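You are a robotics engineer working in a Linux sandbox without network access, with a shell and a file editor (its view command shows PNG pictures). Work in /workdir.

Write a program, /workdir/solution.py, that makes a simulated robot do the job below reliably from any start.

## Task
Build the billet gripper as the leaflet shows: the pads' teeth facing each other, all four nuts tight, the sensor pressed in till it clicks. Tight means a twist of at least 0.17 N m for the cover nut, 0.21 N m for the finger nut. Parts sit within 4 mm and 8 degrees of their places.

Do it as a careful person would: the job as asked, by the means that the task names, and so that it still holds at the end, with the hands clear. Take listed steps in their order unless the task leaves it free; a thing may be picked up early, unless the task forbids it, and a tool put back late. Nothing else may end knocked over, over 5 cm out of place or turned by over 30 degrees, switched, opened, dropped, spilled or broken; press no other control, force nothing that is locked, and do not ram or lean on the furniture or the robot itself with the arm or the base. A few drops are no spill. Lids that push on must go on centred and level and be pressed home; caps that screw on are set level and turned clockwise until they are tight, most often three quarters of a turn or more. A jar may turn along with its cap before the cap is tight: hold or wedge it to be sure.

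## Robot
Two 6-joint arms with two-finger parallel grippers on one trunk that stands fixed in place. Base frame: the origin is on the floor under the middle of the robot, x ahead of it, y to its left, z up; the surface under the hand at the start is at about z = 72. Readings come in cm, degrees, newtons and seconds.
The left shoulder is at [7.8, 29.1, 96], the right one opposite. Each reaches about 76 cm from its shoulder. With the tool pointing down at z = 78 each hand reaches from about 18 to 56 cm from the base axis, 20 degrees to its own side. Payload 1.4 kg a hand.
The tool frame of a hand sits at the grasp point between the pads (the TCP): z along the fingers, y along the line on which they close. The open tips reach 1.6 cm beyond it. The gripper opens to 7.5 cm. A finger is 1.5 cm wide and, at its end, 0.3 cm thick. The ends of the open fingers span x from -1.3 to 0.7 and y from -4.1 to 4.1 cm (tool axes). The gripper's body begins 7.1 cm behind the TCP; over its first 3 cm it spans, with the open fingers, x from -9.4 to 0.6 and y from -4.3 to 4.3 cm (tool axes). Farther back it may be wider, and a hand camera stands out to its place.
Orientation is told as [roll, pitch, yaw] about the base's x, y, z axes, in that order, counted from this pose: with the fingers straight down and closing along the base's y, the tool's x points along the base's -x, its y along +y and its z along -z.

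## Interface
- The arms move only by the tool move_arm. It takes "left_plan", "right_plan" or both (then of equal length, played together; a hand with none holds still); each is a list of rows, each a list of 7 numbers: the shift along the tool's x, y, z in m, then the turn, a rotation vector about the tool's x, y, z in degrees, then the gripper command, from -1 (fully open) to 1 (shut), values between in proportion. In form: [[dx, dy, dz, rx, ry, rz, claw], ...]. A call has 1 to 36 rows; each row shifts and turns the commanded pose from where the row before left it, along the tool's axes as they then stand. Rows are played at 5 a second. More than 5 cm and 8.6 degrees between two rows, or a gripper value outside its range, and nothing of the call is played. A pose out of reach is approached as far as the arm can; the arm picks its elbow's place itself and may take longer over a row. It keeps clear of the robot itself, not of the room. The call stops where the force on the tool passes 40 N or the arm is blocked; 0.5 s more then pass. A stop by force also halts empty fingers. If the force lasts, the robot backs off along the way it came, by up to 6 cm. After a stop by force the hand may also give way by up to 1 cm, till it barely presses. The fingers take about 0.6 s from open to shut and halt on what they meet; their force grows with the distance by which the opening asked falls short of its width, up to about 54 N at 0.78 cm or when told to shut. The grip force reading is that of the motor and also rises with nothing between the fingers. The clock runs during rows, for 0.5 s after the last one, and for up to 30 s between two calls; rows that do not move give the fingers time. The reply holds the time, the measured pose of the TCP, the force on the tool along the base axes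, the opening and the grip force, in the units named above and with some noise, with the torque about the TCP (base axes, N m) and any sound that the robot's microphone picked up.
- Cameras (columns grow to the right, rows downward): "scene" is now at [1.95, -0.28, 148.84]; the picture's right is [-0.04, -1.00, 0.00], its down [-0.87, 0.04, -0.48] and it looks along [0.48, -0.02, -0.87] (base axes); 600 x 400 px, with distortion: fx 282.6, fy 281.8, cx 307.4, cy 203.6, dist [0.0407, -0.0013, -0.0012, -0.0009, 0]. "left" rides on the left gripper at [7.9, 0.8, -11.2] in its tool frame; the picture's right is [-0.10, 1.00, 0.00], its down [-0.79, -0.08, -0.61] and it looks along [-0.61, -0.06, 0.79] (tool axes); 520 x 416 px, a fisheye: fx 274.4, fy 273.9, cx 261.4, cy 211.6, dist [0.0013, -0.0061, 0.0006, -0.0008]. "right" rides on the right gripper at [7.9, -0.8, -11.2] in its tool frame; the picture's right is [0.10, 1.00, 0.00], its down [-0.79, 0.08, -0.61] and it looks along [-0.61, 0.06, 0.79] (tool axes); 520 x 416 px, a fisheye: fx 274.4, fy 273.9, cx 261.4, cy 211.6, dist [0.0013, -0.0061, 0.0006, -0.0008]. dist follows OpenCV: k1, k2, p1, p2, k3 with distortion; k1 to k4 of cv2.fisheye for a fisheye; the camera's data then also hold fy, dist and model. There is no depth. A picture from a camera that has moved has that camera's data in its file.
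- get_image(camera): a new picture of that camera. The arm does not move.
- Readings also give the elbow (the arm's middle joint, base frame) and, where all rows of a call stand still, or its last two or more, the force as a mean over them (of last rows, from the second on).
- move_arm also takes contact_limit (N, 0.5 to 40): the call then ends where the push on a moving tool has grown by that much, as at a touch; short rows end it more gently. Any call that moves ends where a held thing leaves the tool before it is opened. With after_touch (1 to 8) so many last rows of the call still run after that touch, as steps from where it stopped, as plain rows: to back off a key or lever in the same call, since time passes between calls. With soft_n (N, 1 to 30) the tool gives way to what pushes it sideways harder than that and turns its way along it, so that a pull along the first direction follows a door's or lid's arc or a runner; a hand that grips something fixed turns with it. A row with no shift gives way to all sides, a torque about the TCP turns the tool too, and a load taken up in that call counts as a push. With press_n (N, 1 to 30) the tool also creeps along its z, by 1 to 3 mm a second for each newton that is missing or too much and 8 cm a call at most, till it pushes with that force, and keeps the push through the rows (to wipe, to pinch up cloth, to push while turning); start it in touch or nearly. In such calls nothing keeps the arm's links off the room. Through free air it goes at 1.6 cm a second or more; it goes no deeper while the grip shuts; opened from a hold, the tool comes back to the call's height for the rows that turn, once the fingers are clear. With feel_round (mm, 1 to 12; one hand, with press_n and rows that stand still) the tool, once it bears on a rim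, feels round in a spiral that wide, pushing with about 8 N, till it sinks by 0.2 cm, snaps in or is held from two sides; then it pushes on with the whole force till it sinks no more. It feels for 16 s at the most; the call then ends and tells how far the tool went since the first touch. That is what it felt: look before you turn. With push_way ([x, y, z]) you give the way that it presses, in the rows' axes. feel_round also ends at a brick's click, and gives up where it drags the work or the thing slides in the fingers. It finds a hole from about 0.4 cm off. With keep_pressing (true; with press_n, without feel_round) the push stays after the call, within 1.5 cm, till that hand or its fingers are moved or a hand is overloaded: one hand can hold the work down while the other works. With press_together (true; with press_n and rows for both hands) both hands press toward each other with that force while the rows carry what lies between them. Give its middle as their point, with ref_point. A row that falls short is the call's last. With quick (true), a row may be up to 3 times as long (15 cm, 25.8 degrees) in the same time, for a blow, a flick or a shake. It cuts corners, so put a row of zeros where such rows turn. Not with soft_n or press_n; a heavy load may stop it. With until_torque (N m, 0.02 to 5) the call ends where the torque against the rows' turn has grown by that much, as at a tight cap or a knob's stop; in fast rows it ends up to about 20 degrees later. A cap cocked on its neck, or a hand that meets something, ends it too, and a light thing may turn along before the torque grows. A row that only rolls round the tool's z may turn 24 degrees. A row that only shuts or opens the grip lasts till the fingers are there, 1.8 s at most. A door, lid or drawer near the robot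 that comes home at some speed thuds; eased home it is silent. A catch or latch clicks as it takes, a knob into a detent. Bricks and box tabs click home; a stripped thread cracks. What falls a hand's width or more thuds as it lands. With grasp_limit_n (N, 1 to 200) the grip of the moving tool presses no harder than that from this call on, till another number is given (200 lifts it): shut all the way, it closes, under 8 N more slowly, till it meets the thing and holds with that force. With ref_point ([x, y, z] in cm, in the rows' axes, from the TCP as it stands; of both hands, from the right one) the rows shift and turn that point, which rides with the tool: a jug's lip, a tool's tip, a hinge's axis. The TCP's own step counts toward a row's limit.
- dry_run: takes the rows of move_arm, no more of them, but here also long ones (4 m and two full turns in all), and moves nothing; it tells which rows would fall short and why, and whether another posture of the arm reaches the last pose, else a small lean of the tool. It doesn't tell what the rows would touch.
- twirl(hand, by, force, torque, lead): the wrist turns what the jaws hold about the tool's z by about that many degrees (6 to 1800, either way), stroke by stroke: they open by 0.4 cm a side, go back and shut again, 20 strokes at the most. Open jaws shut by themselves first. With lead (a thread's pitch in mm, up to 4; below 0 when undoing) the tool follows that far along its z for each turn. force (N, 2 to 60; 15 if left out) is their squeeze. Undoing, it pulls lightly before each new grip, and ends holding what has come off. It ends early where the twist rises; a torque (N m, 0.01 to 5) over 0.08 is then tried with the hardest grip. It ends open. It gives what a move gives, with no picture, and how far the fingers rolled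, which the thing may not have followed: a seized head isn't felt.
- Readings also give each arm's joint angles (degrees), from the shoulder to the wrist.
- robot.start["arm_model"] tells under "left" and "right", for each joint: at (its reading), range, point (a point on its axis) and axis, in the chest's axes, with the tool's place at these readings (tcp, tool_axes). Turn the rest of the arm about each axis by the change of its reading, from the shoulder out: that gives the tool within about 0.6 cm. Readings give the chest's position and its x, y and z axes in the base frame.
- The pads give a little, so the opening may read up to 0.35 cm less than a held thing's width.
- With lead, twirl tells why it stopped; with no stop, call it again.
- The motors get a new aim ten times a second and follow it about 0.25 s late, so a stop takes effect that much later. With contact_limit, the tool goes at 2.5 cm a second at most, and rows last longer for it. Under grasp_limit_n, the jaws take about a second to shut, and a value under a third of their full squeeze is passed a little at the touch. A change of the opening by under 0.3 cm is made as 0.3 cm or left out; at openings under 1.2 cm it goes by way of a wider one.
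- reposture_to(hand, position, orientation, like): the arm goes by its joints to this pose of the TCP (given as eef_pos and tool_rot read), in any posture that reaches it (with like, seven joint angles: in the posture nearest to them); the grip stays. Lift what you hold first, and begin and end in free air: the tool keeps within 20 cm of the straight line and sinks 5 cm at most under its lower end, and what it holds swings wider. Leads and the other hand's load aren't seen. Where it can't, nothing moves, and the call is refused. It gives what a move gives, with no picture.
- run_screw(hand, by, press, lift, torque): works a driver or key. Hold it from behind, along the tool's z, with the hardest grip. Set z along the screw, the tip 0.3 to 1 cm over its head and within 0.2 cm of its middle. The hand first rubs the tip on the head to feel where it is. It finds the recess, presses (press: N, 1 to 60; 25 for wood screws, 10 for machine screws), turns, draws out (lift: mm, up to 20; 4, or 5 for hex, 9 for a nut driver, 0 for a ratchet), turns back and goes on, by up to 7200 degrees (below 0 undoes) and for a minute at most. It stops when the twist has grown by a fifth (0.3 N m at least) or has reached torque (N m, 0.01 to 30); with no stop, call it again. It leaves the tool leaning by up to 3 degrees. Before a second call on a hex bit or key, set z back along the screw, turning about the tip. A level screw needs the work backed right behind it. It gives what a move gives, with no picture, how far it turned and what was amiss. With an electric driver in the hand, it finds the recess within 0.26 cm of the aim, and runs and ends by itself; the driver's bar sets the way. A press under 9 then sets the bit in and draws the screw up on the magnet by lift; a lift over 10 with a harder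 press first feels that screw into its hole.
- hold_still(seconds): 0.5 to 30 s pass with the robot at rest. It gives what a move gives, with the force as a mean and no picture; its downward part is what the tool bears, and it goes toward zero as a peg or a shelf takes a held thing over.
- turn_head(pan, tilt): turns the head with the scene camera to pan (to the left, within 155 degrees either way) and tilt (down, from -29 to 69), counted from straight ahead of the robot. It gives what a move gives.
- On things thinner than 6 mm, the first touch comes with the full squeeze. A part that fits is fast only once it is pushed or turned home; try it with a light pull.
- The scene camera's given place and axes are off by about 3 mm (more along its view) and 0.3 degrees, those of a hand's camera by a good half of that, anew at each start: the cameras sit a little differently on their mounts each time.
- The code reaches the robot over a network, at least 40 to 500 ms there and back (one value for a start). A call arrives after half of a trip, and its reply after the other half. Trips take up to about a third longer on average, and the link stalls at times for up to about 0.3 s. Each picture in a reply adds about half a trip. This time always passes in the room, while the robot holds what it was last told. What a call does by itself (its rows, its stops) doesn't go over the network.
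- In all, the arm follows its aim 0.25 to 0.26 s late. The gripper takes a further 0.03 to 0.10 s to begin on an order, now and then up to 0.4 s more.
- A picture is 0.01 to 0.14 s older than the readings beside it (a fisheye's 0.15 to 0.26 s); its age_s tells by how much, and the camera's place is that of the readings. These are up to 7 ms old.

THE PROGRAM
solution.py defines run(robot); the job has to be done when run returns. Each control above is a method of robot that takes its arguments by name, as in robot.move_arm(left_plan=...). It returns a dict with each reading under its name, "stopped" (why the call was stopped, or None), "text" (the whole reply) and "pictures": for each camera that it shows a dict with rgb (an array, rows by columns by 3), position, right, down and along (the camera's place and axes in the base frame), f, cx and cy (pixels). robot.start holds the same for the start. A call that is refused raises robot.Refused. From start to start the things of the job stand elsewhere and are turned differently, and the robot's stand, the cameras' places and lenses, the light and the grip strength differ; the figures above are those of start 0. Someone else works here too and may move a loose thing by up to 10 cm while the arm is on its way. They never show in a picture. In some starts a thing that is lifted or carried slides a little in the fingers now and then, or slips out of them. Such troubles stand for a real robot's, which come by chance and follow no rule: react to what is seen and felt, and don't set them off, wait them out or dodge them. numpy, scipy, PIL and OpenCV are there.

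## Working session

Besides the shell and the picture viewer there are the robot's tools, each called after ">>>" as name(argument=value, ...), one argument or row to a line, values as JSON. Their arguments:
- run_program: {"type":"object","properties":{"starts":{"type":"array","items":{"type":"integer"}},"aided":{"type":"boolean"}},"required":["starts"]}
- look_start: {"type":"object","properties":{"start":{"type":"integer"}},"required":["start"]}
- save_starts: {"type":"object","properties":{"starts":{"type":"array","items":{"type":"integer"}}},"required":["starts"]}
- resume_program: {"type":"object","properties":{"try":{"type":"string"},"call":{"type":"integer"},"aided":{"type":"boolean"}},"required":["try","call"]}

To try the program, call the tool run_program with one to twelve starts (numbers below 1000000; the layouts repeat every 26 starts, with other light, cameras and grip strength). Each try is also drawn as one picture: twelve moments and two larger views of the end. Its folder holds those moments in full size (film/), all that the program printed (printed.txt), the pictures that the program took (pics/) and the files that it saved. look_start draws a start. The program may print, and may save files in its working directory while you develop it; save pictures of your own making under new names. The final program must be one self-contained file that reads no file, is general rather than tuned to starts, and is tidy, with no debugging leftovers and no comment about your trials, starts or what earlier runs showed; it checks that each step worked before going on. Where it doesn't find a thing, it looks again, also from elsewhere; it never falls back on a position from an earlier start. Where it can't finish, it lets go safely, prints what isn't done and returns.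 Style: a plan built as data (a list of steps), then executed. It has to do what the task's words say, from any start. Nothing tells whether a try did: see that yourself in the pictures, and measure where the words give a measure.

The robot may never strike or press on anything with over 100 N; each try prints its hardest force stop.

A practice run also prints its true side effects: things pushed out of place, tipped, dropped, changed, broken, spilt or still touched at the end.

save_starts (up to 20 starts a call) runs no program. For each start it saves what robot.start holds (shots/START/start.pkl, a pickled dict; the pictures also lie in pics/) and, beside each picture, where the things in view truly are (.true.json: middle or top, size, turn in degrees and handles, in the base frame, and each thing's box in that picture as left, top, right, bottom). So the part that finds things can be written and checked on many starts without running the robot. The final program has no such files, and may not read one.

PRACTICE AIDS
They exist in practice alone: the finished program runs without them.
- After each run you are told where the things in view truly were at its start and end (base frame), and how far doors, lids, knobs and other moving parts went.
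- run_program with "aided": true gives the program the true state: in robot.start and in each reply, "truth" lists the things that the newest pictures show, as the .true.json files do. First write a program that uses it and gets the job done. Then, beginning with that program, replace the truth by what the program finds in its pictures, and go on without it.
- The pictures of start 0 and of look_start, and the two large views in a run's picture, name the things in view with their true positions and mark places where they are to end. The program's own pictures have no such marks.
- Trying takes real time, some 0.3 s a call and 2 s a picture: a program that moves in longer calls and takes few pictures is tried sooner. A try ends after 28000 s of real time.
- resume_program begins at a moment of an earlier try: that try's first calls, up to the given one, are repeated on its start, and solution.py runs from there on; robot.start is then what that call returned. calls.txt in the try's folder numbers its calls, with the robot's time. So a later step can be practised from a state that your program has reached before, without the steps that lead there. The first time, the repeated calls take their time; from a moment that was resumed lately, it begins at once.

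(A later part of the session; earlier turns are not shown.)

```bash
cd /workdir && cat src/3_pictures.py
```

```text
# ---------------------------------------------------------------- pictures

class Picture:
    """One camera picture. Poses that its methods take are in the camera's frame."""

    def __init__(self, data):
        u, _, v = np.linalg.svd(np.array([data['right'], data['down'], data['along']], float).T)
        self.told = pose(data['position'], u @ v)
        self.focal = np.array([data['f'], data.get('fy', data['f'])])
        self.centre = np.array([data['cx'], data['cy']])
        self.dist, self.fisheye = np.array(data['dist'], float), data['model'] == 'fisheye'
        self.rgb = np.asarray(data['rgb'])[..., :3].astype(np.float32)
        self.light = cv2.GaussianBlur(128 * (self.rgb / 128) ** 1.8, (0, 0), 0.6)
        self.screens = []

    def project(self, points):
        k = self.dist
        if self.fisheye:
            r = np.hypot(points[..., 0], points[..., 1])
            t = np.arctan2(r, points[..., 2])
            bent = t * np.polyval([*k[3::-1], 1], t * t)
            return self.centre + self.focal * points[..., :2] * (bent / np.maximum(r, 1e-9))[..., None]
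        x, y = np.moveaxis(points[..., :2] / np.maximum(points[..., 2:], 1e-3), -1, 0)
        r = np.minimum(x * x + y * y, 9)
        radial = np.polyval([k[4], k[1], k[0], 1], r)
        return self.centre + self.focal * np.stack([x * radial + 2 * k[2] * x * y + k[3] * (r + 2 * x * x),
                                                    y * radial + 2 * k[3] * x * y + k[2] * (r + 2 * y * y)], -1)

    def shows(self, points, without=None):
        """Which points lie in the picture, with nothing known in front of them."""
        pixels = self.project(points)
        seen = ((pixels > 3) & (pixels < np.array(self.rgb.shape[1::-1]) - 4)).all(1) & (points[:, 2] > 1)
        if self.fisheye:
            seen &= np.linalg.norm(pixels - self.centre, axis=1) < 272
        for owner, shape, T, grow in self.screens:
            if owner is None or owner is not without:
                back = inverse(T)
                seen[seen] = ~shape.hides(apply(back, points[seen]), back[:3, 3], grow)
        return seen

    @staticmethod
    def read(image, pixels):
        pixels = pixels.astype(np.float32)
        return cv2.remap(image, pixels[..., 0], pixels[..., 1], cv2.INTER_LINEAR, borderMode=cv2.BORDER_REPLICATE)

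    def outline(self, shape, T, owner=None):
        """The visible edge points of a shape, their pixels, their normals and their weights."""
        eye = inverse(T)[:3, 3]
        points, tangents = shape.edges(eye)
        seen = ~shape.hides(points, eye)
        view = eye - shape.points
        seen[:len(view)] &= (view * shape.faces[:, :3]).sum(1) * (view * shape.faces[:, 3:]).sum(1) <= 0
        seen[seen] = self.shows(apply(T, points[seen]), owner)
        points, tangents = points[seen], tangents[seen]
        pixels = self.project(apply(T, points))
        along = (self.project(apply(T, points + 0.01 * tangents)) - pixels) * 100
        length = np.maximum(np.linalg.norm(along, axis=1), 1e-9)
        return points, pixels, np.c_[-along[:, 1], along[:, 0]] / length[:, None], np.minimum(length * shape.step / 3, 1)

    def crossings(self, pixels, normals, reach):
        """Offsets and strengths of the picture's edges along each normal."""
        steps = np.arange(-reach - 0.5, reach + 0.75, 0.5)
        spots = pixels[:, None] + steps[None, :, None] * normals[:, None]
        side = np.c_[normals[:, 1], -normals[:, 0]][:, None]
        left, middle, right = (self.read(self.light, spots + k * side) for k in (-1, 0, 1))
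        profile = (left + middle + right) / 3
        level = cv2.blur(profile.mean(2), (13, 1))[:, 1:-1] + 30

        def contrast(change):
            grey = change.mean(2, keepdims=True)
            return np.sqrt(grey[..., 0] ** 2 + 2 * ((change - grey) ** 2).sum(2)) / level

        g = np.maximum(contrast(profile[:, 2:] - profile[:, :-2]) - 0.35 * contrast((right - left)[:, 1:-1]), 0)
        a, b, c = g[:, :-2], g[:, 1:-1], g[:, 2:]
        offsets = steps[2:-2] + 0.25 * np.clip((a - c) / np.minimum(a - 2 * b + c, -1e-9), -1, 1)
        return offsets, np.where((b >= a) & (b > c) & (b > 0.012), b * b / (b * b + 0.04 ** 2), 0)

    def motion(self, T, points, pixels):
        """How the pixels move for each small twist of the shape."""
        return np.stack([self.project(apply(T @ twist(e * 1e-4), points)) - pixels for e in np.eye(6)], -1) * 1e4

    def fit(self, shape, expected, doubt, start=None, owner=None, widths=(2.5, 1.5, 1, 0.7, 0.7)):
        """Draws the shape's edges onto the picture's; gives the pose, what the picture tells and how well it fits."""
        T, prior = expected if start is None else start, np.linalg.inv(doubt)
        for width in widths:
            points, pixels, normals, weights = self.outline(shape, T, owner)
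            if weights.sum() < 3:
                return Fit(T, np.zeros((6, 6)), 0.0, 0.0)
            offsets, strengths = self.crossings(pixels, normals, np.ceil(2.5 * width + 1))
            J = np.einsum('nij,ni->nj', self.motion(T, points, pixels), normals)
            away, step = untwist(inverse(expected) @ T), np.zeros(6)
            for _ in range(4):
                pull = strengths * np.exp(-0.5 * ((offsets - (J @ step)[:, None]) / width) ** 2)
                total = pull.sum(1)
                target = (pull * offsets).sum(1) / np.maximum(total, 1e-9)
                support = weights * total / (total + 0.25)
                told = J.T @ (J * support[:, None]) / width ** 2
                step = np.linalg.solve(told + prior, J.T @ (support * target) / width ** 2 - prior @ away)
            T = T @ twist(step)
        return Fit(T, told, support.sum() / weights.sum(), weights.sum())

    def slide(self, shape, T, reach, owner=None):
        """Swings the shape about the camera to where its edges match best, within so many pixels."""
        points, pixels, normals, weights = self.outline(shape, T, owner)
        if weights.sum() < 3:
            return T
        grey = self.light.mean(2, keepdims=True)
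        layers = np.concatenate([grey, 1.41 * (self.light - grey)], 2)
        gx, gy = (cv2.Sobel(layers, cv2.CV_32F, *order) / (8 * (grey + 30)) for order in ((1, 0), (0, 1)))
        xx, xy, yy = (gx * gx).sum(2), (gx * gy).sum(2), (gy * gy).sum(2)
        grain = cv2.GaussianBlur(np.stack([xx - yy, 2 * xy], -1) / (xx + yy + 0.035 ** 2)[..., None], (0, 0), 1.5)
        grain = np.pad(grain, ((reach, reach), (reach, reach), (0, 0)))
        cells = np.round(pixels[:, ::-1]).astype(int)
        low, high = cells.min(0), cells.max(0) + 1
        stencil = np.zeros((*(high - low), 2), np.float32)
        nx, ny = normals.T
        np.add.at(stencil, tuple((cells - low).T), np.c_[nx * nx - ny * ny, 2 * nx * ny] * weights[:, None])
        match = cv2.matchTemplate(grain[low[0]:high[0] + 2 * reach, low[1]:high[1] + 2 * reach], stencil, cv2.TM_CCORR)
        centre = apply(T, points.mean(0))[None]
        swing = np.linalg.pinv(self.motion(np.eye(4), centre, self.project(centre))[0, :, 3:])
        return twist(np.r_[0, 0, 0, swing @ (np.array(cv2.minMaxLoc(match)[3]) - reach)]) @ T


Fit = namedtuple('Fit', 'pose told quality amount')
Find = namedtuple('Find', 'score kind pose')

CELL = 0.25
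CORNER, EXTENT = np.array([-15.0, -95.0]), np.array([480, 760])


def cells(points, size=CELL):
    return (np.asarray(points)[..., :2] - CORNER) / size


def places(low=(0, 0), high=EXTENT):
    """The points of the table's plane that a range of cells stands for."""
    i, j = np.meshgrid(np.arange(low[0], high[0]), np.arange(low[1], high[1]), indexing='ij')
    return np.stack([CORNER[0] + i * CELL, CORNER[1] + j * CELL, np.full(i.shape, TABLE)], -1)


def fill(image, spots, value):
    cv2.fillConvexPoly(image, cv2.convexHull(np.round(spots[:, ::-1] * 16).astype(np.int32)), value, shift=4)


def disc(radius):
    return cv2.getStructuringElement(cv2.MORPH_ELLIPSE, (2 * radius + 1, 2 * radius + 1))


class TopView:
    """A picture laid flat on the table's plane and sorted into colours, judged against the table's own."""

    def __init__(self, picture, camera, bare=None, centre=None, radius=None):
        self.picture, self.camera = picture, camera
        self.low, high = np.zeros(2, int), EXTENT
        if centre is not None:
            self.low, high = (np.clip(cells(centre) + k * radius / CELL, 0, EXTENT).astype(int) for k in (-1, 1))
        self.window = np.s_[self.low[0]:high[0], self.low[1]:high[1]]
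        self.places = places(self.low, high)
        points = apply(inverse(camera), self.places)
        coarse = points[::2, ::2]
        seen = picture.shows(coarse.reshape(-1, 3)).reshape(coarse.shape[:2]).repeat(2, 0).repeat(2, 1)
        self.seen = seen[:points.shape[0], :points.shape[1]].astype(np.float32)
        logs = np.log(picture.read(cv2.GaussianBlur(picture.rgb, (0, 0), 0.7), picture.project(points)) + 4)
        tone = np.stack([logs[..., 0] - logs[..., 1], logs[..., 1] - logs[..., 2], logs.mean(2)], -1)
        self.colours = self.sort(tone - self.table_tone(tone, None if bare is None else bare[self.window]))

    def table_tone(self, tone, bare):
        """The bare table's colour at each place: known from before, or the commonest warm one in the middle."""
        seen = self.seen > 0
        if bare is not None and (seen & bare).sum() > 200:
            usual = np.median(tone[seen & bare], axis=0)
        else:
            rays = self.places - self.camera[:3, 3]
            middle = rays @ self.camera[:3, 2] > 0.9 * np.linalg.norm(rays, axis=2)
            warm = tone[seen & middle & (tone[..., 0] > -0.08) & (tone[..., 1] > 0.08) & (tone[..., 2] > 3.9)]
            warm = warm[::1 + len(warm) // 600] if len(warm) else tone[0]
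            usual = warm[np.argmax((np.abs(warm[:, None] - warm) < [0.03, 0.03, 0.15]).all(2).sum(1))]
        local = usual
        for _ in range(2):
            plain = (seen & (np.abs(tone - local) < [0.06, 0.06, 0.25]).all(2)).astype(np.float32)[..., None]
            sums = cv2.blur(cv2.blur(np.concatenate([tone * plain, plain], 2), (61, 61)), (61, 61))
            local = (sums[..., :3] + 0.02 * usual) / (sums[..., 3:] + 0.02)
        return local

    def sort(self, tone):
        red, warm, light = np.moveaxis(tone, -1, 0)
        neutral = ramp(warm, -0.07, -0.13) * ramp(warm, -0.42, -0.3) * ramp(red, -0.26, -0.18)
        dull = ramp(warm, 0.3, 0.15) * ramp(warm, -0.5, -0.35) * ramp(red, -0.35, -0.2)
        colours = dict(
            table=ramp(np.abs(red), 0.12, 0.06) * ramp(np.abs(warm), 0.13, 0.07) * ramp(light, 0.35, 0.2)
            * ramp(light, -0.9, -0.6),
            yellow=ramp(warm, 0.15, 0.35) * ramp(0.5 * warm - red, -0.04, 0.04) * ramp(red, -0.15, -0.05),
            orange=ramp(red, 0.1, 0.25) * ramp(red - 0.4 * warm, 0, 0.08),
            green=ramp(red, -0.2, -0.4) * ramp(warm, -0.1, 0.02),
            blue=ramp(warm, -0.3, -0.45),
            grey=neutral * ramp(light, -0.9, -0.65),
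            metal=neutral,
            dark=dull * ramp(light, -0.4, -0.7),
            white=ramp(light, 0.15, 0.3) * dull,
            teal=ramp(red, -0.14, -0.2) * ramp(warm, -0.06, -0.12) * ramp(warm, -0.38, -0.3) * ramp(light, -0.3, -0.5))
        return {name: (layer * self.seen).astype(np.float32) for name, layer in colours.items()}

    def shadow(self, points):
        """The cells in which the camera sees these points."""
        eye = self.camera[:3, 3]
        return cells(eye + (points - eye) * ((eye[2] - TABLE) / np.maximum(eye[2] - points[:, 2:], 2))) - self.low

    def cut(self, layer, low, high):
        inner, outer = np.clip(low, 0, layer.shape), np.clip(high, 0, layer.shape)
        piece = np.zeros(high - low, np.float32)
        if (outer > inner).all():
            (a, b), (c, d) = inner - low, outer - low
            piece[a:c, b:d] = layer[inner[0]:outer[0], inner[1]:outer[1]]
        return piece

    def match(self, kind, T, reach):
        """Shifts a thing over the table to where the colours fit it best."""
        eye = self.camera[:3, 3]
        whole = self.shadow(apply(T, kind.shape.corners()))
        low, high = np.floor(whole.min(0)).astype(int) - 5, np.ceil(whole.max(0)).astype(int) + 6
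        if (high - low).max() > 200:
            return Find(-1.0, kind, T)
        names = [None] + list(self.colours)
        paint = np.zeros(high - low, np.uint8)
        for solid in sorted(kind.shape.solids, key=lambda s: -np.linalg.norm(apply(T, s.corners.mean(0)) - eye)):
            for corners, colour in [(solid.corners, solid.colour)] + (solid.marks if T[2, 2] > 0.5 else []):
                fill(paint, self.shadow(apply(T, corners)) - low, 1 + names.index(colour))
        body = (paint > 0).astype(np.uint8)
        rim = cv2.dilate(body, disc(4)) > cv2.dilate(body, disc(1))
        paint[cv2.erode(body, disc(1)) == 0] = 0

        def total(layer, mask):
            return cv2.matchTemplate(self.cut(layer, low - reach, high + reach), mask.astype(np.float32), cv2.TM_CCORR)

        inside = paint > 1
        hits = sum(total(self.colours[names[k - 1]], paint == k) for k in np.unique(paint[inside]))
        around = 0.6 * total(self.colours[kind.colour], rim) + 0.4 * total(self.seen - self.colours['table'], rim)
        score = hits / (0.6 * total(self.seen, inside) + 0.4 * max(inside.sum(), 1)) \
            - (around + 0.3) / (total(self.seen, rim) + 1)
        near = score >= score.max() - 0.015
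        near &= np.hypot(*(np.indices(score.shape).T - np.unravel_index(score.argmax(), score.shape)).T) < 3
        move = (np.argwhere(near).mean(0) - reach) * CELL * (1 - kind.size[2] / 2 / (eye[2] - TABLE))
        return Find(float(score.max()), kind, shift(*move) @ T)

    def seeds(self, kind, allowed, count):
        """Places on the table at which a patch of the thing's colour stands out."""
        width = np.sort(kind.size[:2])[0] / CELL / 3
        layer = self.colours[kind.colour]
        if kind is HOUSING:
            layer = cv2.GaussianBlur(layer, (0, 0), width)
        blob = cv2.GaussianBlur(layer, (0, 0), width) - cv2.GaussianBlur(layer, (0, 0), 3 * width)
        peaks = (blob >= cv2.dilate(blob, disc(int(2 + kind.size[:2].max())))) & (blob > (0.02 if kind is HOUSING else 0.12))
        spots = np.argwhere(peaks & allowed)
        eye = self.camera[:3, 3]
        nearer = 1 - min(kind.size[2], kind.rests[0][2, 3] + kind.size[2]) * 0.4 / (eye[2] - TABLE)
        return [np.r_[(eye + (self.places[i, j] - eye) * nearer)[:2], TABLE]
                for i, j in spots[np.argsort(-blob[tuple(spots.T)])[:count]]]

    def locate(self, kind, seed, rest):
        """The best pose near a seed, by colour first and by edges then."""
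        period, span = kind.period(rest), np.ptp(apply(rest, kind.shape.corners()), axis=0)[:2].max()
        headings = range(0, period, 10 if span > 8 else 15) if period else [0]
        if kind is HOUSING:
            headings = np.arctan2(seed[1], seed[0]) / RAD + np.arange(-80, 81, 10)
        finds = [self.match(kind, pose(seed) @ turn('z', a) @ rest, int(5 + span * 1.5)) for a in headings]
        scores = np.array([find.score for find in finds])
        peaks = np.flatnonzero((scores >= np.roll(scores, 1)) & (scores >= np.roll(scores, -1))
                               & (scores > max(0.15, scores.max() - 0.2)))
        results = []
        for k in peaks[np.argsort(-scores[peaks])][:4]:
            T = finds[k].pose
            centre = pose(apply(T, kind.middle))
            rough = max((self.match(kind, centre @ turn('z', a) @ inverse(centre) @ T, 3)
                         for a in ((0, -3, 3, -6, 6) if period else (0,))), key=lambda find: find.score)
            level = adjoint(pose(axes=rough.pose[:3, :3].T))
            loose = 0.15 if self.picture.fisheye else 0.02
            fit = self.picture.fit(kind.shape, inverse(self.camera) @ rough.pose,
                                   level @ spread(0.4, 0.4, loose, 5 * loose, 5 * loose, 8) @ level.T,
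                                   widths=(4, 2.5, 1.5, 1, 0.7) if self.picture.fisheye else (1, 0.7))
            results.append(Find((rough.score + fit.quality) / 2, kind, self.camera @ fit.pose))
        return results

    def find(self, kinds, allowed=None):
        """The things in view, best first, no two in one place."""
        allowed = self.seen > 0 if allowed is None else allowed[self.window]
        finds = [find for kind in kinds for seed in self.seeds(kind, allowed, 4 + 3 * kind.count)
                 for rest in kind.rests for find in self.locate(kind, seed, rest)]
        kept, taken = [], np.zeros(self.seen.shape, np.uint8)
        for find in sorted(finds, key=lambda find: -find.score):
            mask = np.zeros_like(taken)
            for solid in find.kind.shape.solids:
                fill(mask, self.shadow(apply(find.pose, solid.corners)), 1)
            mask &= self.colours[find.kind.colour] > 0.5
            if find.score > 0.3 and (mask & taken).sum() < 0.35 * mask.sum():
                kept.append(find)
                taken |= mask
        return kept
```

```bash
cd /workdir && cat src/4_state.py src/5_plan.py
```

```text
# ---------------------------------------------------------------- what is known

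class Thing:
    """One thing. While a hand holds it, its pose is counted in that hand's tool frame."""

    def __init__(self, kind, T, slot):
        self.kind, self.pose, self.slot = kind, T, slot
        self.holder, self.fitted, self.verified, self.score = None, False, False, 1.0

    def world(self):
        return self.pose if self.holder is None else self.holder.tool() @ self.pose

    def centre(self):
        return apply(self.world(), self.kind.middle)


class Knowledge:
    """A Kalman filter over the errors of the arms and cameras and the poses of the things."""

    # Per arm: joint offsets, sag under load, backlash, errors that pass with the posture, camera mount.
    OFFSET, SAG, PLAY, PASSING, MOUNT = (slice(k, k + 6) for k in range(0, 30, 6))
    ARM_SIGMAS = np.array([[1, 1, 1.5, 2, 2, 2], [0, 0.08, 0.08, 0.3, 0.3, 0.1], [0.2, 0.08, 0.08, 0.1, 0.1, 0.1],
                           [0.05, 0.04, 0.04, 0.08, 0.08, 0.08], [0.13, 0.13, 0.35, 0.003, 0.003, 0.003]])
    HEAD = slice(60, 66)
    SIZE = 66 + 6 * 24

    def __init__(self):
        self.errors, self.doubt, self.things, self.arms = np.zeros(self.SIZE), np.zeros((self.SIZE, self.SIZE)), [], []
        self.doubt[:60, :60] = np.diag(np.tile(self.ARM_SIGMAS.ravel(), 2) ** 2)
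        self.head_moved()

    def redefine(self, slot, J, noise):
        """From now on the slot's error is J times the old errors, plus noise."""
        rows = J @ self.doubt
        self.doubt[slot], self.doubt[:, slot] = rows, rows.T
        self.doubt[slot, slot] = rows @ J.T + noise

    def pick(self, slot, factor=np.eye(6)):
        J = np.zeros((6, self.SIZE))
        J[:, slot] = factor
        return J

    def head_moved(self):
        self.errors[self.HEAD] = 0
        self.redefine(self.HEAD, np.zeros((6, self.SIZE)), spread(0.3, 0.3, 0.5, 0.3, 0.3, 0.3))

    def arm_moved(self, arm, change):
        slot = slice(arm.slot.start + self.PASSING.start, arm.slot.start + self.PASSING.stop)
        kept = np.exp(-np.abs(change) / 15 - np.abs(change).sum() / 90)
        self.errors[slot] *= kept
        self.redefine(slot, self.pick(slot, np.diag(kept)), np.diag((1 - kept ** 2) * self.ARM_SIGMAS[3] ** 2))

    def tool(self, arm):
        """The true tool pose, and its twist in the base frame for each error."""
        T, points, axes = chain(arm.side, arm.true_joints())
        J = np.zeros((6, self.SIZE))
        J[:, arm.slot][:, :24] = np.vstack([np.cross(points, axes).T, axes.T]) * RAD @ arm.error_terms()
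        return T, J

    def camera(self, arm, picture):
        if arm is None:
            T = picture.told @ twist(self.errors[self.HEAD])
            return T, self.pick(self.HEAD, adjoint(T))
        T, J = self.tool(arm)
        T = T @ arm.mount @ twist(self.errors[arm.slot][self.MOUNT])
        J[:, arm.slot][:, self.MOUNT] = adjoint(T)
        return T, J

    def frame(self, thing):
        T, J = (np.eye(4), 0) if thing.holder is None else self.tool(thing.holder)
        T = T @ thing.pose
        return T, J + self.pick(thing.slot, adjoint(T))

    def add(self, kind, T):
        used = {thing.slot.start for thing in self.things}
        start = next(k for k in range(self.HEAD.stop, self.SIZE, 6) if k not in used)
        self.things.append(Thing(kind, T, slice(start, start + 6)))
        return self.things[-1]

    def lay(self, thing, T, noise, support=None):
        """The thing stands at T, give or take the noise in level axes, on the same table as the support."""
        thing.holder, thing.pose = None, T
        level = adjoint(inverse(T) @ pose(apply(T, thing.kind.middle)))
        J = np.zeros((6, self.SIZE))
        if support is not None:
            J = adjoint(inverse(T)) @ self.frame(support)[1] if thing.fitted \
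                else self.pick(support.slot, level @ np.diag([0, 0, 1, 0, 0, 0]))
        self.redefine(thing.slot, J, level @ noise @ level.T)

    def hold(self, thing, arm, meant, held, noise):
        """The jaws, meant to stand at a pose, have centred and squared the thing; in their plane it has stayed put."""
        (tool, tool_J), tips, kept = self.tool(arm), shift(z=TIP), np.array([1, 0, 1, 0, 1, 0])
        J = kept[:, None] * adjoint(inverse(tool @ tips)) @ (self.frame(thing)[1] - tool_J)
        off = twist(kept * untwist(inverse(tool @ tips) @ meant @ tips))
        thing.holder, thing.pose = arm, tips @ off @ inverse(held @ tips)
        about = adjoint(inverse(thing.pose) @ tips)
        self.redefine(thing.slot, about @ J, about @ noise @ about.T)

    def loosen(self, thing, noise):
        """A held thing may have slid in the jaws by this much."""
        about = adjoint(inverse(thing.pose) @ shift(z=TIP))
        self.doubt[thing.slot, thing.slot] += about @ noise @ about.T

    def expect_fingertips(self, arm):
        camera = arm.mount @ twist(self.errors[arm.slot][self.MOUNT])
        H = np.zeros((6, self.SIZE))
        H[:, arm.slot][:, self.MOUNT] = -adjoint(camera)
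        return inverse(camera), H, H @ self.doubt @ H.T + spread(0.06, 0.04, 0.06, 0.4, 0.4, 0.4)

    def expect(self, arm, picture, thing):
        """Where the camera should see the thing, how that hangs on the errors, and how sure it is."""
        camera, camera_J = self.camera(arm, picture)
        T, J = self.frame(thing)
        H = adjoint(inverse(T)) @ (J - camera_J)
        seen = inverse(camera) @ T
        middle = apply(seen, thing.kind.middle)
        bias = spread(*[2e-4 * np.linalg.norm(middle)] * 3, *[1.5 / thing.kind.size.max()] * 3)
        bias[:3, :3] += np.outer(middle, middle) * (0.1 / thing.kind.size.max() ** 1.15 + 0.02 * (thing.kind.size[1] < 4)) ** 2
        about = adjoint(inverse(seen) @ pose(middle))
        return seen, H, H @ self.doubt @ H.T + about @ bias @ about.T

    def learn(self, expected, H, doubt, fit):
        gain = self.doubt @ H.T @ np.linalg.inv(doubt)
        change = gain @ untwist(inverse(expected) @ fit.pose)
        self.doubt -= gain @ (doubt - np.linalg.inv(np.linalg.inv(doubt) + fit.told)) @ gain.T
        self.doubt = (self.doubt + self.doubt.T) / 2
        self.errors[:self.HEAD.stop] += change[:self.HEAD.stop]
        for thing in self.things:
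            thing.pose = thing.pose @ twist(change[thing.slot])


# ---------------------------------------------------------------- arms

TIP = 0.95
WIDEST = 7.5


def read_pose(place, angles):
    return pose(place, Rotation.from_euler('xyz', angles, degrees=True).as_matrix()) @ DOWN


class Arm:
    """One arm. It keeps track of the commanded joints, since the soft joints rest off their command."""

    def __init__(self, robot, name, knowledge):
        self.robot, self.name, self.side, self.knowledge = robot, name, SIDES[name], knowledge
        self.slot = slice(0, 30) if name == 'left' else slice(30, 60)
        self.q, self.load, self.claw, self.mount, self.width = None, None, -1.0, None, 0.0
        self.read(robot.start)
        knowledge.arms.append(self)
        self.command = self.q

    def note(self, reply):
        for arm in self.knowledge.arms:
            arm.read(reply)

    def read(self, reply):
        self.reply = reply
        self.told = read_pose(reply[self.name + '_eef_pos'], reply[self.name + '_tool_rot'])
        q = joints(self.side, self.told)
        if not np.isfinite(q).all():
            q = np.delete(np.array(reply[self.name + '_joint angles'], float), 2)
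        if self.q is not None:
            self.knowledge.arm_moved(self, q - self.q)
        self.q, self.opening = q, reply[self.name + '_opening']

    def error_terms(self, q=None):
        """How the joints' errors follow from the filter's, as the arm stands or at rest in another posture."""
        lag = self.command - self.q if q is None else np.zeros(6)
        load = gravity_load(self.side, self.q if q is None else q) - STIFFNESS * lag
        return np.hstack([np.eye(6), np.diag(load), np.diag(np.tanh(lag / 0.2)), np.eye(6)])

    def error(self, q=None):
        return self.error_terms(q) @ self.knowledge.errors[self.slot][:24]

    def true_joints(self):
        return self.q + self.error()

    def tool(self):
        return forward(self.side, self.true_joints())

    def reading_for(self, T):
        """The joint readings at which the tool truly has this pose."""
        q = joints(self.side, T)
        return q - self.error(q) if np.isfinite(q).all() else q

    def room_at(self, tools):
        return room(joints(self.side, tools) - self.knowledge.errors[self.slot][Knowledge.OFFSET])

    def resync(self):
        """Makes the command known again after the robot has changed it, by setting it to the reading."""
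        try:
            self.note(self.robot.reposture_to(hand=self.name, position=list(self.reply[self.name + '_eef_pos']),
                                              orientation=list(self.reply[self.name + '_tool_rot'])))
        except self.robot.Refused:
            pass
        self.command = self.q

    def play(self, *commands, pace=1.0, wait=0, **options):
        """Moves through joint commands in a straight line from each to the next; tells why it stopped, if it did."""
        poses = [forward(self.side, self.command)]
        for command in commands:
            command = np.clip(command, LOWEST, HIGHEST)
            _, _, axes = chain(self.side, command)
            change = command - self.command
            steps = 1
            while True:
                stretch = [forward(self.side, self.command + change * k / steps) for k in range(steps + 1)]
                worst = max(max(np.divide(gap(a, b), (4.5, 8.0))) for a, b in zip(stretch, stretch[1:])) / pace
                if worst <= 1:
                    break
                steps = int(steps * worst) + 1
            poses += stretch[1:]
            self.command = command
        poses += poses[-1:] * wait
        rows = [[*map(float, untwist(inverse(a) @ b) / [100, 100, 100, RAD, RAD, RAD]), self.claw]
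                for a, b in zip(poses, poses[1:])]
        for first in range(0, len(rows), 36):
            self.note(self.robot.move_arm(**{self.name + '_plan': rows[first:first + 36]}, **options))
            if self.reply['stopped']:
                why = self.reply['stopped']
                self.resync()
                return why
        return None

    def strain(self, q, force, point):
        """How far the joints give under a force, in N, on a point of the tool."""
        return jacobian(self.side, q, apply(forward(self.side, q), point))[:3].T @ force / (100 * RAD * STIFFNESS)

    def wrench(self, point):
        """The force and the torque with which the tool bears on something at this point, from the joints' give."""
        J = jacobian(self.side, self.q, point) / RAD
        J[:3] /= 100
        return np.linalg.solve(J.T, STIFFNESS * (self.command - self.q))

    def trail(self, q, way):
        """How far the command has to be ahead of the joints to move them one way or the other."""
        load = np.zeros(6)
        if self.load is not None:
            load = self.strain(q, -UP * self.load.kind.weight, apply(self.load.pose, self.load.kind.middle))
        return way * (FRICTION + GEAR_LOSS * np.abs(gravity_load(self.side, q) / STIFFNESS + load)) - load

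    def follow(self, *readings, **options):
        """Moves the joints through these readings, taking up their friction before each leg."""
        commands, start = [self.command], self.q
        for goal in readings:
            way = np.clip((goal - start) / 0.3, -1, 1)
            taut = start + self.trail(start, way)
            if np.abs(taut - commands[-1]).max() > 0.35 and np.abs(goal - start).max() < 15:
                commands.append(taut)
            commands.append(goal + self.trail(goal, way))
            start = goal
        return self.play(*commands[1:], **options)

    def open_to(self, opening):
        """Sets the jaws' opening for the moves that follow."""
        self.claw = float(np.clip(1 - 2 * opening / WIDEST, -1, 1))

    def set_jaws(self, opening, **options):
        self.open_to(opening)
        return self.play(wait=2, **options)

    def miss(self, goal, point):
        """The shift of a point of the tool, and the turn, that are still needed to reach a tool pose."""
        tool = self.tool()
        return np.r_[apply(goal, point) - apply(tool, point), untwist(goal @ inverse(tool))[3:]]

    def nudge(self, change):
        """Turns some joints a little, and leaves the commands of the others as they are."""
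        way = np.sign(change)
        lag = way * np.maximum(way * self.trail(self.q, 0.8 * way), way * (self.command - self.q))
        return self.play(np.where(way, self.q + change + lag, self.command), pace=0.4)

    def settle(self, goal, point=(0, 0, TIP), within=(0.08, 0.12, 1.0), tries=5):
        """Brings a point of the tool to its place, leaving the stiff large joints alone where the wrist will do."""
        scale = np.array([within[0], within[0], within[1], *[within[2] * RAD] * 3])
        for _ in range(tries):
            miss = self.miss(goal, point) / scale
            if np.abs(miss).max() < 1:
                return True
            J = jacobian(self.side, self.true_joints(), apply(self.tool(), point)) / scale[:, None]
            options = []
            for used in ([3, 4], [3, 4, 5], [1, 3, 4], [1, 3, 4, 5], [0, 1, 3, 4, 5], [1, 2, 3, 4, 5], range(6)):
                change = np.zeros(6)
                change[used] = np.linalg.lstsq(J[:, used], miss, rcond=None)[0]
                options.append((np.sum((miss - J @ change) ** 2) + 0.02 * np.sum(J[:, used] ** 2), change))
            change = min(options, key=lambda option: option[0])[1]
            if self.nudge(change * (np.linalg.norm(J * change, axis=0) > 0.4)):
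                return False
        return np.abs(self.miss(goal, point) / scale).max() < 1

    def glide(self, goal, pace=0.5, **options):
        """Moves the tool along a straight line."""
        start = self.tool()
        way = np.r_[goal[:3, 3] - start[:3, 3], untwist(inverse(start) @ goal)[3:]]
        steps = 1 + int(max(np.divide(gap(start, goal), (4.0, 7.0))) / pace)
        readings = [self.reading_for(pose(way[:3] * k) @ start @ twist(np.r_[0, 0, 0, way[3:] * k]))
                    for k in np.arange(1, steps + 1) / steps]
        if not np.isfinite(readings).all():
            raise Trouble('a straight move is out of reach')
        return self.follow(*readings, **options)

    def links(self, q=None):
        """Points along the arm from the shoulder to the fingertips."""
        tool, points, _ = chain(self.side, self.true_joints() if q is None else q)
        return np.vstack([points[1:5], apply(tool, [(-4.4, 0, -8), (0, 0, 0), (7.9, 0, -11.2)])])

    def balls(self, q=None):
        """The arm, its hand and what that holds, as centres and radii."""
        q = self.true_joints() if q is None else q
        ends, tool = np.c_[self.links(q), [6, 6, 5, 4.5, 6, 4.3, 3]], forward(self.side, q)
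        balls = np.linspace(ends[[0, 1, 2, 3, 4, 4]], ends[[1, 2, 3, 4, 5, 6]], 6).reshape(-1, 4)
        if self.load is None:
            return balls
        held = apply(tool @ self.load.pose, self.load.kind.shape.points[::12])
        return np.vstack([balls, np.c_[held, np.full(len(held), 0.5)]])

    def shape(self):
        """The arm above the gripper, coarsely, in the base frame."""
        s, cube = Shape(), np.vstack([square(-1, 1, -1, 1, -1), square(-1, 1, -1, 1, 1)])
        ends = self.links()
        for a, b, half in ((0, 1, 5), (1, 2, 5), (2, 3, 4), (3, 4, 3.5), (4, 6, 2)):
            s.solid('dark', ends[a] + half * cube, ends[b] + half * cube)
        return s


# ---------------------------------------------------------------- obstacles and grasps

def hand_points():
    """Points on the hand as x, y, z and the side of the finger that carries them; those near the tips first."""
    tips, rest = [], []
    for a, b in zip(FINGER_OUTLINE, FINGER_OUTLINE[1:]):
        near = min(a[1], b[1]) >= -3
        for x, z, thick in np.linspace(a, b, 2 + int(np.hypot(*(b - a)[:2]) / (0.4 if near else 1.2)))[1:]:
            (tips if near else rest).extend((x, side * y, z, side) for side in (1, -1) for y in (0, thick))
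    rest += [(x, y, -6.3, 0) for x in np.linspace(-9.4, 0.7, 7) for y in np.linspace(-5.2, 5.2, 7)]
    rest += [(x, y, -9.5, 0) for x in (-9.4, -4.4, 0.7) for y in (-5.2, 0, 5.2)]
    rest += [(x, y, z, 0) for z in (-12, -15, -18, -21) for x, y, _ in circle(-4.4, 0, 3.6, 0, 8)]
    rest += [(x, y, z, 0) for x, z in ((8.8, -10.5), (7, -11.9), (10.1, -12.3), (8.4, -13.6)) for y in (-1.7, 0, 1.7)]
    rest += [(x, 0, -11.6, 0) for x in (1.5, 3, 4.5, 6)]
    return np.array(tips + rest), len(tips)


HAND, TIP_POINTS = hand_points()
SHELF = Shape()
SHELF.solid('dark', square(-15, 14.5, -42, 42, 85), square(-15, 14.5, -42, 42, 92))


class Obstacles:
    """A height map of what stands on the table, and the robot's own shelf above it."""

    CELL = 0.2

    def __init__(self, things, wall, level):
        self.heights = np.full((EXTENT * CELL / self.CELL).astype(int), level, np.float32)
        solids = [apply(thing.pose, solid.corners) for thing in things for solid in thing.kind.shape.solids]
        for corners in sorted(solids, key=lambda corners: corners[:, 2].max()):
            fill(self.heights, cells(corners, self.CELL), float(corners[:, 2].max()))
        for corners in wall:
            fill(self.heights, cells(corners, self.CELL), float(corners[:, 2].max()))
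        self.grown = {}

    def above(self, points, margin):
        """How far each point is over whatever lies within the margin of it."""
        if margin not in self.grown:
            self.grown[margin] = cv2.dilate(self.heights, disc(round(margin / self.CELL)))
        i, j = np.moveaxis(np.clip(np.round(cells(points, self.CELL)).astype(int), 0, np.array(self.heights.shape) - 1), -1, 0)
        x, y, z = np.moveaxis(points, -1, 0)
        shelf = (x < 14.5 + margin) & (np.abs(y) < 42 + margin) & (z > 85 - margin) & (z < 92 + margin)
        return np.where(shelf, -9, z - self.grown[margin][i, j])

    def clearance(self, tools, openings, margin=0.2, carried=np.zeros((0, 3))):
        """The least height of the hand, and of what it carries, over the obstacles, for each tool pose."""
        R, p = np.swapaxes(tools[:, :3, :3], 1, 2), tools[:, None, :3, 3]
        points = HAND[:, :3] @ R + p + HAND[:, 3:] * R[:, None, 1] * np.reshape(openings, (-1, 1, 1)) / 2
        least = np.minimum(self.above(points[:, :TIP_POINTS], margin).min(1),
                           self.above(points[:, TIP_POINTS:], margin + 0.6).min(1) - 0.3)
        return np.minimum(least, self.above(carried @ R + p, margin).min(1, initial=99))


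# `tool` is the tool's pose in the thing's frame before the jaws shut, `held` the same afterwards.
Grasp = namedtuple('Grasp', 'tool held span grip')
Stop = namedtuple('Stop', 'thing tool opening')
Carry = namedtuple('Carry', 'cost arm grasp source target final')


def tilt_of(tools):
    return np.arctan2(-tools[..., 2, 0], -tools[..., 2, 2]) / RAD


def level(tools):
    """Whether the jaws close along the level, with the fingers leaning no more than the hand's shape allows."""
    return (np.abs(tools[..., 2, 1]) < 0.1) & (tilt_of(tools) > -41) & (tilt_of(tools) < 76)


def grasps(kind):
    """All the ways to hold a thing that keep the fingertips off the table."""
    options = []
    flips = (0,) if len(kind.spins) > 1 and all(rest[2, 2] > 0.99 for rest in kind.rests) else (0, 180)
    for grip, flip, lean in product(kind.grips, flips, range(-180, 180, 5)):
        held = pose(grip.point) @ turn('z', grip.across) @ aim((0, 0, 0), flip, lean) @ shift(z=-TIP)
        for rest in kind.rests:
            if level(rest @ held):
                low = apply(rest @ held, HAND[:TIP_POINTS, :3])[:, 2].min()
                held = inverse(rest) @ shift(z=max(0.14 - low, 0)) @ rest @ held
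                pivot = inverse(rest) @ pose(apply(rest, grip.point))
                span = (grip.width + 2.4 * np.sin(abs(grip.skew) * RAD)) / np.cos(grip.skew * RAD)
                options.append(Grasp(pivot @ turn('z', grip.skew) @ inverse(pivot) @ held, held, min(span, 5.9), grip))
                break
    return options


def posture_cost(arm, tools, lift, stretch=2.0):
    """How awkward these tool poses are for an arm; infinite where they, or the poses above them, are out of reach."""
    q = joints(arm.side, shift(z=lift) @ tools)
    left = np.minimum(arm.room_at(tools), arm.room_at(shift(z=lift) @ tools))
    cost = ((tilt_of(tools) - 15) / 35) ** 2 + stretch * ramp(q[..., 2], 70, 25) ** 2 + ((q[..., 4] - 90) / 45) ** 2 \
        + (q[..., 5] / 130) ** 2 + 2 * ramp(left, 10, 2) ** 2
    return np.where(left > 2, cost, np.inf)


def site_costs(kind, sites, arm, options, obstacles, lift, stretch=2.0):
    """For each pose of the thing and each grasp: the cost, the best equivalent pose's turn, and the jaws' opening."""
    spins = np.array([turn('z', spin) for spin in (kind.spins if abs(sites[0][2, 2]) > 0.9 else (0,))])
    tools = np.array(sites)[:, None, None] @ spins @ np.array([grasp.tool for grasp in options])[:, None]
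    cost, todo = np.full(tools.shape[:3], np.inf), level(tools)
    cost[todo] = posture_cost(arm, tools[todo], lift, stretch)
    if len(sites) > 1:
        cost[(cost > 4) | (cost > cost.min(2, keepdims=True))] = np.inf
    spans = np.broadcast_to(np.array([grasp.span for grasp in options])[:, None], cost.shape)
    openings, todo = np.zeros(cost.shape), np.isfinite(cost)
    todo[todo] = obstacles.clearance(shift(z=lift) @ tools[todo], spans[todo] + 1.6) > 0.1
    cost[~todo] = np.inf
    for slack, margin, extra in ((1.6, 0.6, 0), (1.6, 0.2, 0.4), (0.9, 0.2, 1.2)):
        free = todo.copy()
        free[todo] = obstacles.clearance(tools[todo], spans[todo] + slack, margin) > 0.05
        cost[free] += extra
        openings[free] = spans[free] + slack
        todo &= ~free
    cost[todo] = np.inf
    best = cost.argmin(2)[..., None]
    return (np.take_along_axis(cost, best, 2)[..., 0] + [grasp.grip.cost / 2 for grasp in options],
            spins[best[..., 0]], np.take_along_axis(openings, best, 2)[..., 0])


def plan_carry(kind, source, seat, rise, relays, arms, obstacles, favourite=None):
    """The first carry of the cheapest way to the seat, straight or by setting the thing down in between."""
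    options = grasps(kind)
    after = [grasp._replace(tool=grasp.held, span=grasp.grip.width) for grasp in options]
    starts = [site_costs(kind, [source], arm, options, obstacles, 2.5) for arm in arms]
    ends = [site_costs(kind, [seat], arm, after, obstacles, rise + 0.3, 4.0) for arm in arms]
    direct = np.array([2 * end[0][0] for end in ends]) + [np.inf if grasp.grip.short is None else 0 for grasp in options]
    onward, via = direct, np.full(direct.shape, -1)
    if relays:
        stops = [site_costs(kind, relays, arm, after, obstacles, 3.0) for arm in arms]
        costs = np.array([stop[0] for stop in stops])
        for _ in range(3):
            by_relay = costs + (costs + onward[:, None]).min((0, 2))[:, None] + 3
            via = np.where(by_relay.min(1) < direct, by_relay.argmin(1), -1)
            onward = np.minimum(direct, by_relay.min(1))
    total = np.array([start[0][0] - 0.7 * (arm is favourite) for start, arm in zip(starts, arms)]) + onward
    a, g = np.unravel_index(total.argmin(), total.shape)
    if not np.isfinite(total[a, g]):
        return None

    def stop(table, site, k, grasp):
        T = site @ table[1][k, g]
        return Stop(T, T @ grasp.tool, table[2][k, g])

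    k = via[a, g]
    target = stop(ends[a], seat, 0, after[g]) if k < 0 else stop(stops[a], relays[k], k, after[g])
    return Carry(total[a, g], arms[a], options[g], stop(starts[a], source, 0, options[g]), target, k < 0)
```

```bash
cd /workdir && cat src/6_look.py
```

```text
# ---------------------------------------------------------------- looking and getting about

APART = 2.5


class Bench:
    """The work place: what stands where, how to look at it, and how to get a hand there."""

    def __init__(self, robot):
        self.robot, self.knowledge = robot, Knowledge()
        self.arms = [Arm(robot, name, self.knowledge) for name in SIDES]
        self.housing, self.top, self.allowed, self.wall = None, None, None, []
        for arm in self.arms:
            picture = self.picture(arm)
            arm.mount = inverse(arm.told) @ picture.told
            self.measure_mount(picture)
            arm.resync()

    def other(self, arm):
        return self.arms[arm is self.arms[0]]

    def loose(self, kind=None):
        return [thing for thing in self.knowledge.things
                if not thing.fitted and thing.holder is None and kind in (None, thing.kind)]

    def obstacles(self, *without):
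        things = [thing for thing in self.knowledge.things if thing.holder is None and thing not in without]
        return Obstacles(things, self.wall, TABLE if self.housing is None else self.housing.pose[2, 3])

    # -------- pictures

    def picture(self, arm):
        """A new picture from a hand's camera, or from the head's for None."""
        camera = arm.name if arm else 'scene'
        picture = Picture(self.robot.get_image(camera=camera)['pictures'][camera])
        picture.arm = arm
        return picture

    def camera(self, picture):
        return self.knowledge.camera(picture.arm, picture)[0]

    def screen(self, picture, loose=True):
        """Notes what may block the picture's view: the arms and the things known so far."""
        back = inverse(self.camera(picture))
        picture.screens = [(thing, thing.kind.shape, back @ thing.world(), 0.08) for thing in self.knowledge.things
                           if loose or thing.fitted or thing.holder]
        for arm in self.arms:
            picture.screens.append((None, gripper_shape(arm.opening), back @ arm.tool(), 0.15 if picture.arm else 2))
            if arm is not picture.arm:
                picture.screens.append((None, arm.shape(), back, 0.5))
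        picture.screens.append((None, SHELF, back, 0.5))

    def measure(self, picture, thing, least=0.45):
        """Fits a thing's edges near where it is expected and learns from that; tells whether it was there."""
        self.screen(picture)
        shape = thing.kind.shape
        expected, H, doubt = self.knowledge.expect(picture.arm, picture, thing)
        points, pixels, _, weights = picture.outline(shape, expected, thing)
        if weights.sum() < 10:
            return None
        motion = picture.motion(expected, points, pixels)
        blur = np.sqrt(np.einsum('nij,jk,nik->n', motion, doubt, motion).mean())
        fits = [picture.fit(shape, expected, doubt, None, thing, (2.5, 1.5, 1, 0.7, 0.7)[2 if blur < 1.2 else 0:])]
        if blur > 2:
            start = picture.slide(shape, expected, int(min(3 * blur, 45)), thing)
            fits.append(picture.fit(shape, expected, doubt, start, thing, (4, 2.5, 1.5, 1, 0.7, 0.7)[1 if blur < 6 else 0:]))
        fit = max(fits, key=lambda fit: fit.quality)
        away = untwist(inverse(expected) @ fit.pose)
        surprise = np.sqrt(away @ np.linalg.solve(doubt, away))
        trace('measure', picture, thing, fit, blur, surprise)
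        if fit.quality < least or surprise > 6:
            return False
        self.knowledge.learn(expected, H, doubt, fit)
        return True

    def measure_mount(self, picture):
        """Learns from the open fingertips how the camera sits on its hand."""
        picture.screens = []
        expected, H, doubt = self.knowledge.expect_fingertips(picture.arm)
        fit = max((picture.fit(FINGERTIPS, expected, doubt, start, None, (4, 2.5, 1.5, 1, 0.7, 0.7))
                   for start in (None, picture.slide(FINGERTIPS, expected, 10))), key=lambda fit: fit.quality)
        if fit.quality > 0.55:
            self.knowledge.learn(expected, H, doubt, fit)

    def look(self, arm, *things):
        """Takes a picture and measures the housing, where it is near, and these things in it."""
        picture = self.picture(arm)
        if np.linalg.norm(self.camera(picture)[:3, 3] - self.housing.centre()) < 38:
            self.measure(picture, self.housing)
        return picture, [self.measure(picture, thing) for thing in things]

    def take_stock(self, picture, centre=None, radius=None):
        """Replaces what is known of the loose things in view by what the picture shows."""
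        self.screen(picture, loose=False)
        camera = self.camera(picture)
        view = TopView(picture, camera, self.top, centre, radius)
        inside = np.ones(EXTENT, bool) if centre is None else np.linalg.norm((places() - centre)[..., :2], axis=2) < radius - 3
        known = self.loose()
        for find in view.find(PARTS + (BLOCK,), self.allowed & inside):
            where = apply(find.pose, find.kind.middle)
            clear = picture.shows(apply(inverse(camera) @ find.pose, find.kind.shape.points)).mean()
            twins = [thing for thing in known if thing.kind is find.kind
                     and np.linalg.norm(thing.centre() - where) < 2 + find.kind.size.max() / 4]
            if twins:
                known.remove(twins[0])
                if clear < 0.6 or (twins[0].verified and not picture.arm and np.linalg.norm(twins[0].centre() - where) < 1):
                    continue
            elif find.score < 0.45 or len(self.knowledge.things) >= 24:
                continue
            thing = twins[0] if twins else self.knowledge.add(find.kind, find.pose)
            self.put(thing, find.pose)
            thing.score = find.score
            thing.verified = bool(picture.arm) and np.linalg.norm(camera[:3, 3] - where) < 30 and clear > 0.6
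        for thing in known:
            where, points = thing.centre(), apply(inverse(camera) @ thing.pose, thing.kind.shape.points)
            near = centre is None or np.linalg.norm((where - centre)[:2]) < radius - 3 - thing.kind.size.max() / 2
            if near and picture.shows(points).mean() > 0.8 and (picture.arm or thing.kind is not BLOCK):
                self.knowledge.things.remove(thing)

    def put(self, thing, T, slack=0.6):
        """Notes that a thing rests on the table in the way that is nearest to this pose."""
        rest = max(thing.kind.rests, key=lambda rest: rest[2, 2] * T[2, 2] if thing.kind.spins == ROUND and len(thing.kind.rests) > 1
                   else rest[2, :3] @ T[2, :3])
        axis = 0 if abs(rest[2, 2]) > 0.9 else 2
        heading = (np.arctan2(T[1, axis], T[0, axis]) - np.arctan2(rest[1, axis], rest[0, axis])) / RAD
        laid = shift(z=self.housing.pose[2, 3]) @ turn('z', heading if thing.kind.period(rest) else 0) @ rest
        laid = shift(*(apply(T, thing.kind.middle) - apply(laid, thing.kind.middle))[:2]) @ laid
        self.knowledge.lay(thing, laid, spread(slack, slack, 0.03, 0.1, 0.1, 8 * slack), self.housing)

    # -------- the head's view

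    def face(self, point):
        self.robot.turn_head(pan=float(np.arctan2(point[1], point[0]) / RAD),
                             tilt=float(min(np.arctan2(149 - TABLE, np.hypot(*point[:2])) / RAD, 68)))
        self.knowledge.head_moved()

    def find_housing(self):
        for target in (None, (52, 0), (40, -35), (40, 35), (15, -50), (15, 50)):
            if target:
                self.face(target)
            picture = self.picture(None)
            self.screen(picture)
            finds = TopView(picture, picture.told).find([HOUSING])
            if finds and finds[0].score > 0.5:
                self.housing = self.knowledge.add(HOUSING, finds[0].pose)
                self.housing.fitted = True
                self.knowledge.lay(self.housing, finds[0].pose, spread(1, 1, 0.2, 0.02, 0.02, 2))
                return
        raise Trouble('the housing is nowhere to be seen')

    def map_table(self, picture):
        """Finds the extent of the table top and the leaflet that stands on it."""
        self.screen(picture, loose=False)
        view = TopView(picture, self.camera(picture))
        back, left, _ = np.moveaxis(apply(inverse(self.housing.pose), places()), -1, 0)
        paper = ((view.colours['white'] > 0.5) & (back > 7) & (back < 60) & (np.abs(left) < 38)).astype(np.uint8)
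        outlines, _ = cv2.findContours(cv2.morphologyEx(paper, cv2.MORPH_CLOSE, disc(3)), cv2.RETR_EXTERNAL, cv2.CHAIN_APPROX_SIMPLE)
        cv2.drawContours(paper, outlines, -1, 1, -1)
        paper &= cv2.dilate(cv2.morphologyEx(paper, cv2.MORPH_OPEN, disc(15)), disc(8))
        if paper.any():
            spots = cv2.convexHull(np.argwhere(paper))[:, 0]
            fill(paper, spots, 1)
            self.wall = [np.c_[CORNER + spots * CELL, np.full(len(spots), TABLE + 32)]]
        near = (np.abs(back) < 36) & (np.abs(left) < 56)
        bare = cv2.morphologyEx((view.colours['table'] > 0.5).astype(np.uint8), cv2.MORPH_OPEN, disc(6))
        top = np.zeros_like(bare)
        fill(top, np.argwhere((bare > 0) & near & (paper == 0)), 1)
        self.top = (top > 0) & (paper == 0) & (view.seen > 0)
        self.allowed = near & (cv2.erode(paper, disc(10)) == 0) & ((cv2.dilate(top, disc(10)) > 0) | (view.seen == 0))

    def survey(self):
        """With the arms out of the way, sees from the head where everything is."""
        for arm in self.arms:
            self.park(arm)
        if self.housing is None:
            self.find_housing()
            self.face(apply(self.housing.pose, (-5, 0, 0)))
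        picture = self.picture(None)
        self.measure(picture, self.housing, 0.3)
        if self.top is None:
            self.map_table(picture)
        self.take_stock(picture)

    # -------- moving

    def raised(self, arm, T, height):
        """The pose lifted to a height, and drawn in towards the shoulder as far as the reach demands."""
        inward = shoulder(arm.side)[:2] - T[:2, 3]
        for back in np.arange(0, 20, 0.5):
            higher = shift(*(back * inward / np.linalg.norm(inward)), max(height - T[2, 3], 0)) @ T
            if arm.room_at(higher) > 1.5:
                return higher
        return T

    def apart(self, arm, q):
        """The least room between the two arms, with this one at q."""
        a, b = arm.balls(q), self.other(arm).balls()
        return (np.linalg.norm(a[:, None, :3] - b[:, :3], axis=2) - a[:, None, 3] - b[:, 3]).min()

    def route(self, arm, goal):
        """The corners of a free way in joint angles, over the obstacles but no higher than they demand."""
        obstacles, start = self.obstacles(), arm.tool()
        carried = np.zeros((0, 3)) if arm.load is None else apply(arm.load.pose, arm.load.kind.shape.points[::3])
        routes = [[self.raised(arm, T, max(start[2, 3], goal[2, 3]) + rise) for T in (start, goal)]
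                  for rise in (0, 2, 4, 7, 10, 14, 18, 23)]
        home = aim(shoulder(arm.side) + (28, 0, 4), 0, 10)
        routes += [[self.raised(arm, start, height), home, self.raised(arm, goal, height)] for height in (92, 100)]
        distance, angle = gap(start, goal)
        margin, height = (0.4, 0.3) if distance < 2.5 and angle < 12 else (1.2, 1.0)
        best = None
        for route in routes:
            corners = [arm.true_joints()] + [joints(arm.side, T) for T in route + [goal]]
            if not np.isfinite(corners).all():
                continue
            legs = [np.linspace(a, b, 2 + int(np.abs(b - a).max() / 1.5)) for a, b in zip(corners, corners[1:])]
            tools = [np.array([forward(arm.side, q) for q in leg]) for leg in legs]
            spare = obstacles.clearance(np.vstack(tools[1:-1]), arm.opening, margin, carried).min() - height
            for leg, end in ((tools[0], 0), (tools[-1], -1)):
                heights = obstacles.clearance(leg, arm.opening, 0.2, carried)
                spare = min(spare, heights.min() - min(heights[end], 0.3) + 0.2)
            if best is None or spare > best[0]:
                best = spare, corners, np.vstack(legs)
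            if spare >= 0:
                break
        if best is None or best[0] < -0.8:
            raise Trouble('no free way for the %s hand' % arm.name)
        return best[1], min(self.apart(arm, q) for q in best[2][::3]) > APART

    def travel(self, arm, goal, wait=2, alone=False):
        """Takes the tool to a pose in free air; the other arm makes way if it has to."""
        corners, clear = self.route(arm, goal)
        if not clear and not alone:
            self.park(self.other(arm))
        readings = [q - arm.error(q) for before, q in zip(corners, corners[1:]) if np.abs(q - before).max() > 0.05]
        why = arm.follow(*readings, pace=1.0 if arm.load is None else 0.6, wait=wait)
        if why:
            raise Trouble('the %s hand was stopped on its way: %s' % (arm.name, why))
        if np.abs(arm.command - arm.q - arm.trail(arm.q, 0)).max() > 4:
            arm.resync()

    def park(self, arm):
        rest = aim((22, 54 * arm.side, 99), 55 * arm.side, 0)
        if gap(arm.tool(), rest)[0] > 5:
            self.travel(arm, rest, wait=0, alone=True)

    def viewpoints(self, arm, point, distance, margin=3.0):
        """Tool poses from which the hand's camera sees a point from this far, with the cost of each."""
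        ahead = (7.9 - 0.37 * distance, 0, 0.93 * distance - 11.2)
        tools = np.array([aim(point, heading, tilt) @ shift(*ahead @ -np.eye(3))
                          for heading in range(-180, 180, 10) for tilt in range(-30, 51, 10)])
        costs = posture_cost(arm, tools, 0)
        costs[self.obstacles().clearance(tools, WIDEST, margin) < margin] = np.inf
        return tools[np.isfinite(costs)], costs[np.isfinite(costs)]

    def calibrate(self, arm):
        """Looks at the housing from several sides, which teaches the filter the arm's errors."""
        point = apply(self.housing.pose, (0, 0, 4))
        tools, costs = (np.concatenate(parts) for parts in zip(*(self.viewpoints(arm, point, d, 4.0) for d in (22, 28, 34))))
        angles, chosen = joints(arm.side, tools), []
        for _ in range(min(7, len(tools))):
            novelty = np.min([np.linalg.norm((angles - angles[k]) * [1, 1, 1, 1, 1, 0.6], axis=1) for k in chosen] or [0 * costs], 0)
            distance = np.linalg.norm(tools[:, :3, 3] - point, axis=1)
            chosen.append(int(np.argmax(novelty - 6 * costs - 1.5 * distance)))
        seen = 0
        while chosen:
            k = chosen.pop(int(np.argmin([np.abs(angles[k] - arm.q).max() for k in chosen])) if seen else 0)
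            self.travel(arm, tools[k])
            picture = self.picture(arm)
            if seen < 3:
                self.measure_mount(picture)
            seen += bool(self.measure(picture, self.housing))
        if len(tools) and seen < 3:
            raise Trouble('the %s hand\'s camera does not find the housing' % arm.name)
```

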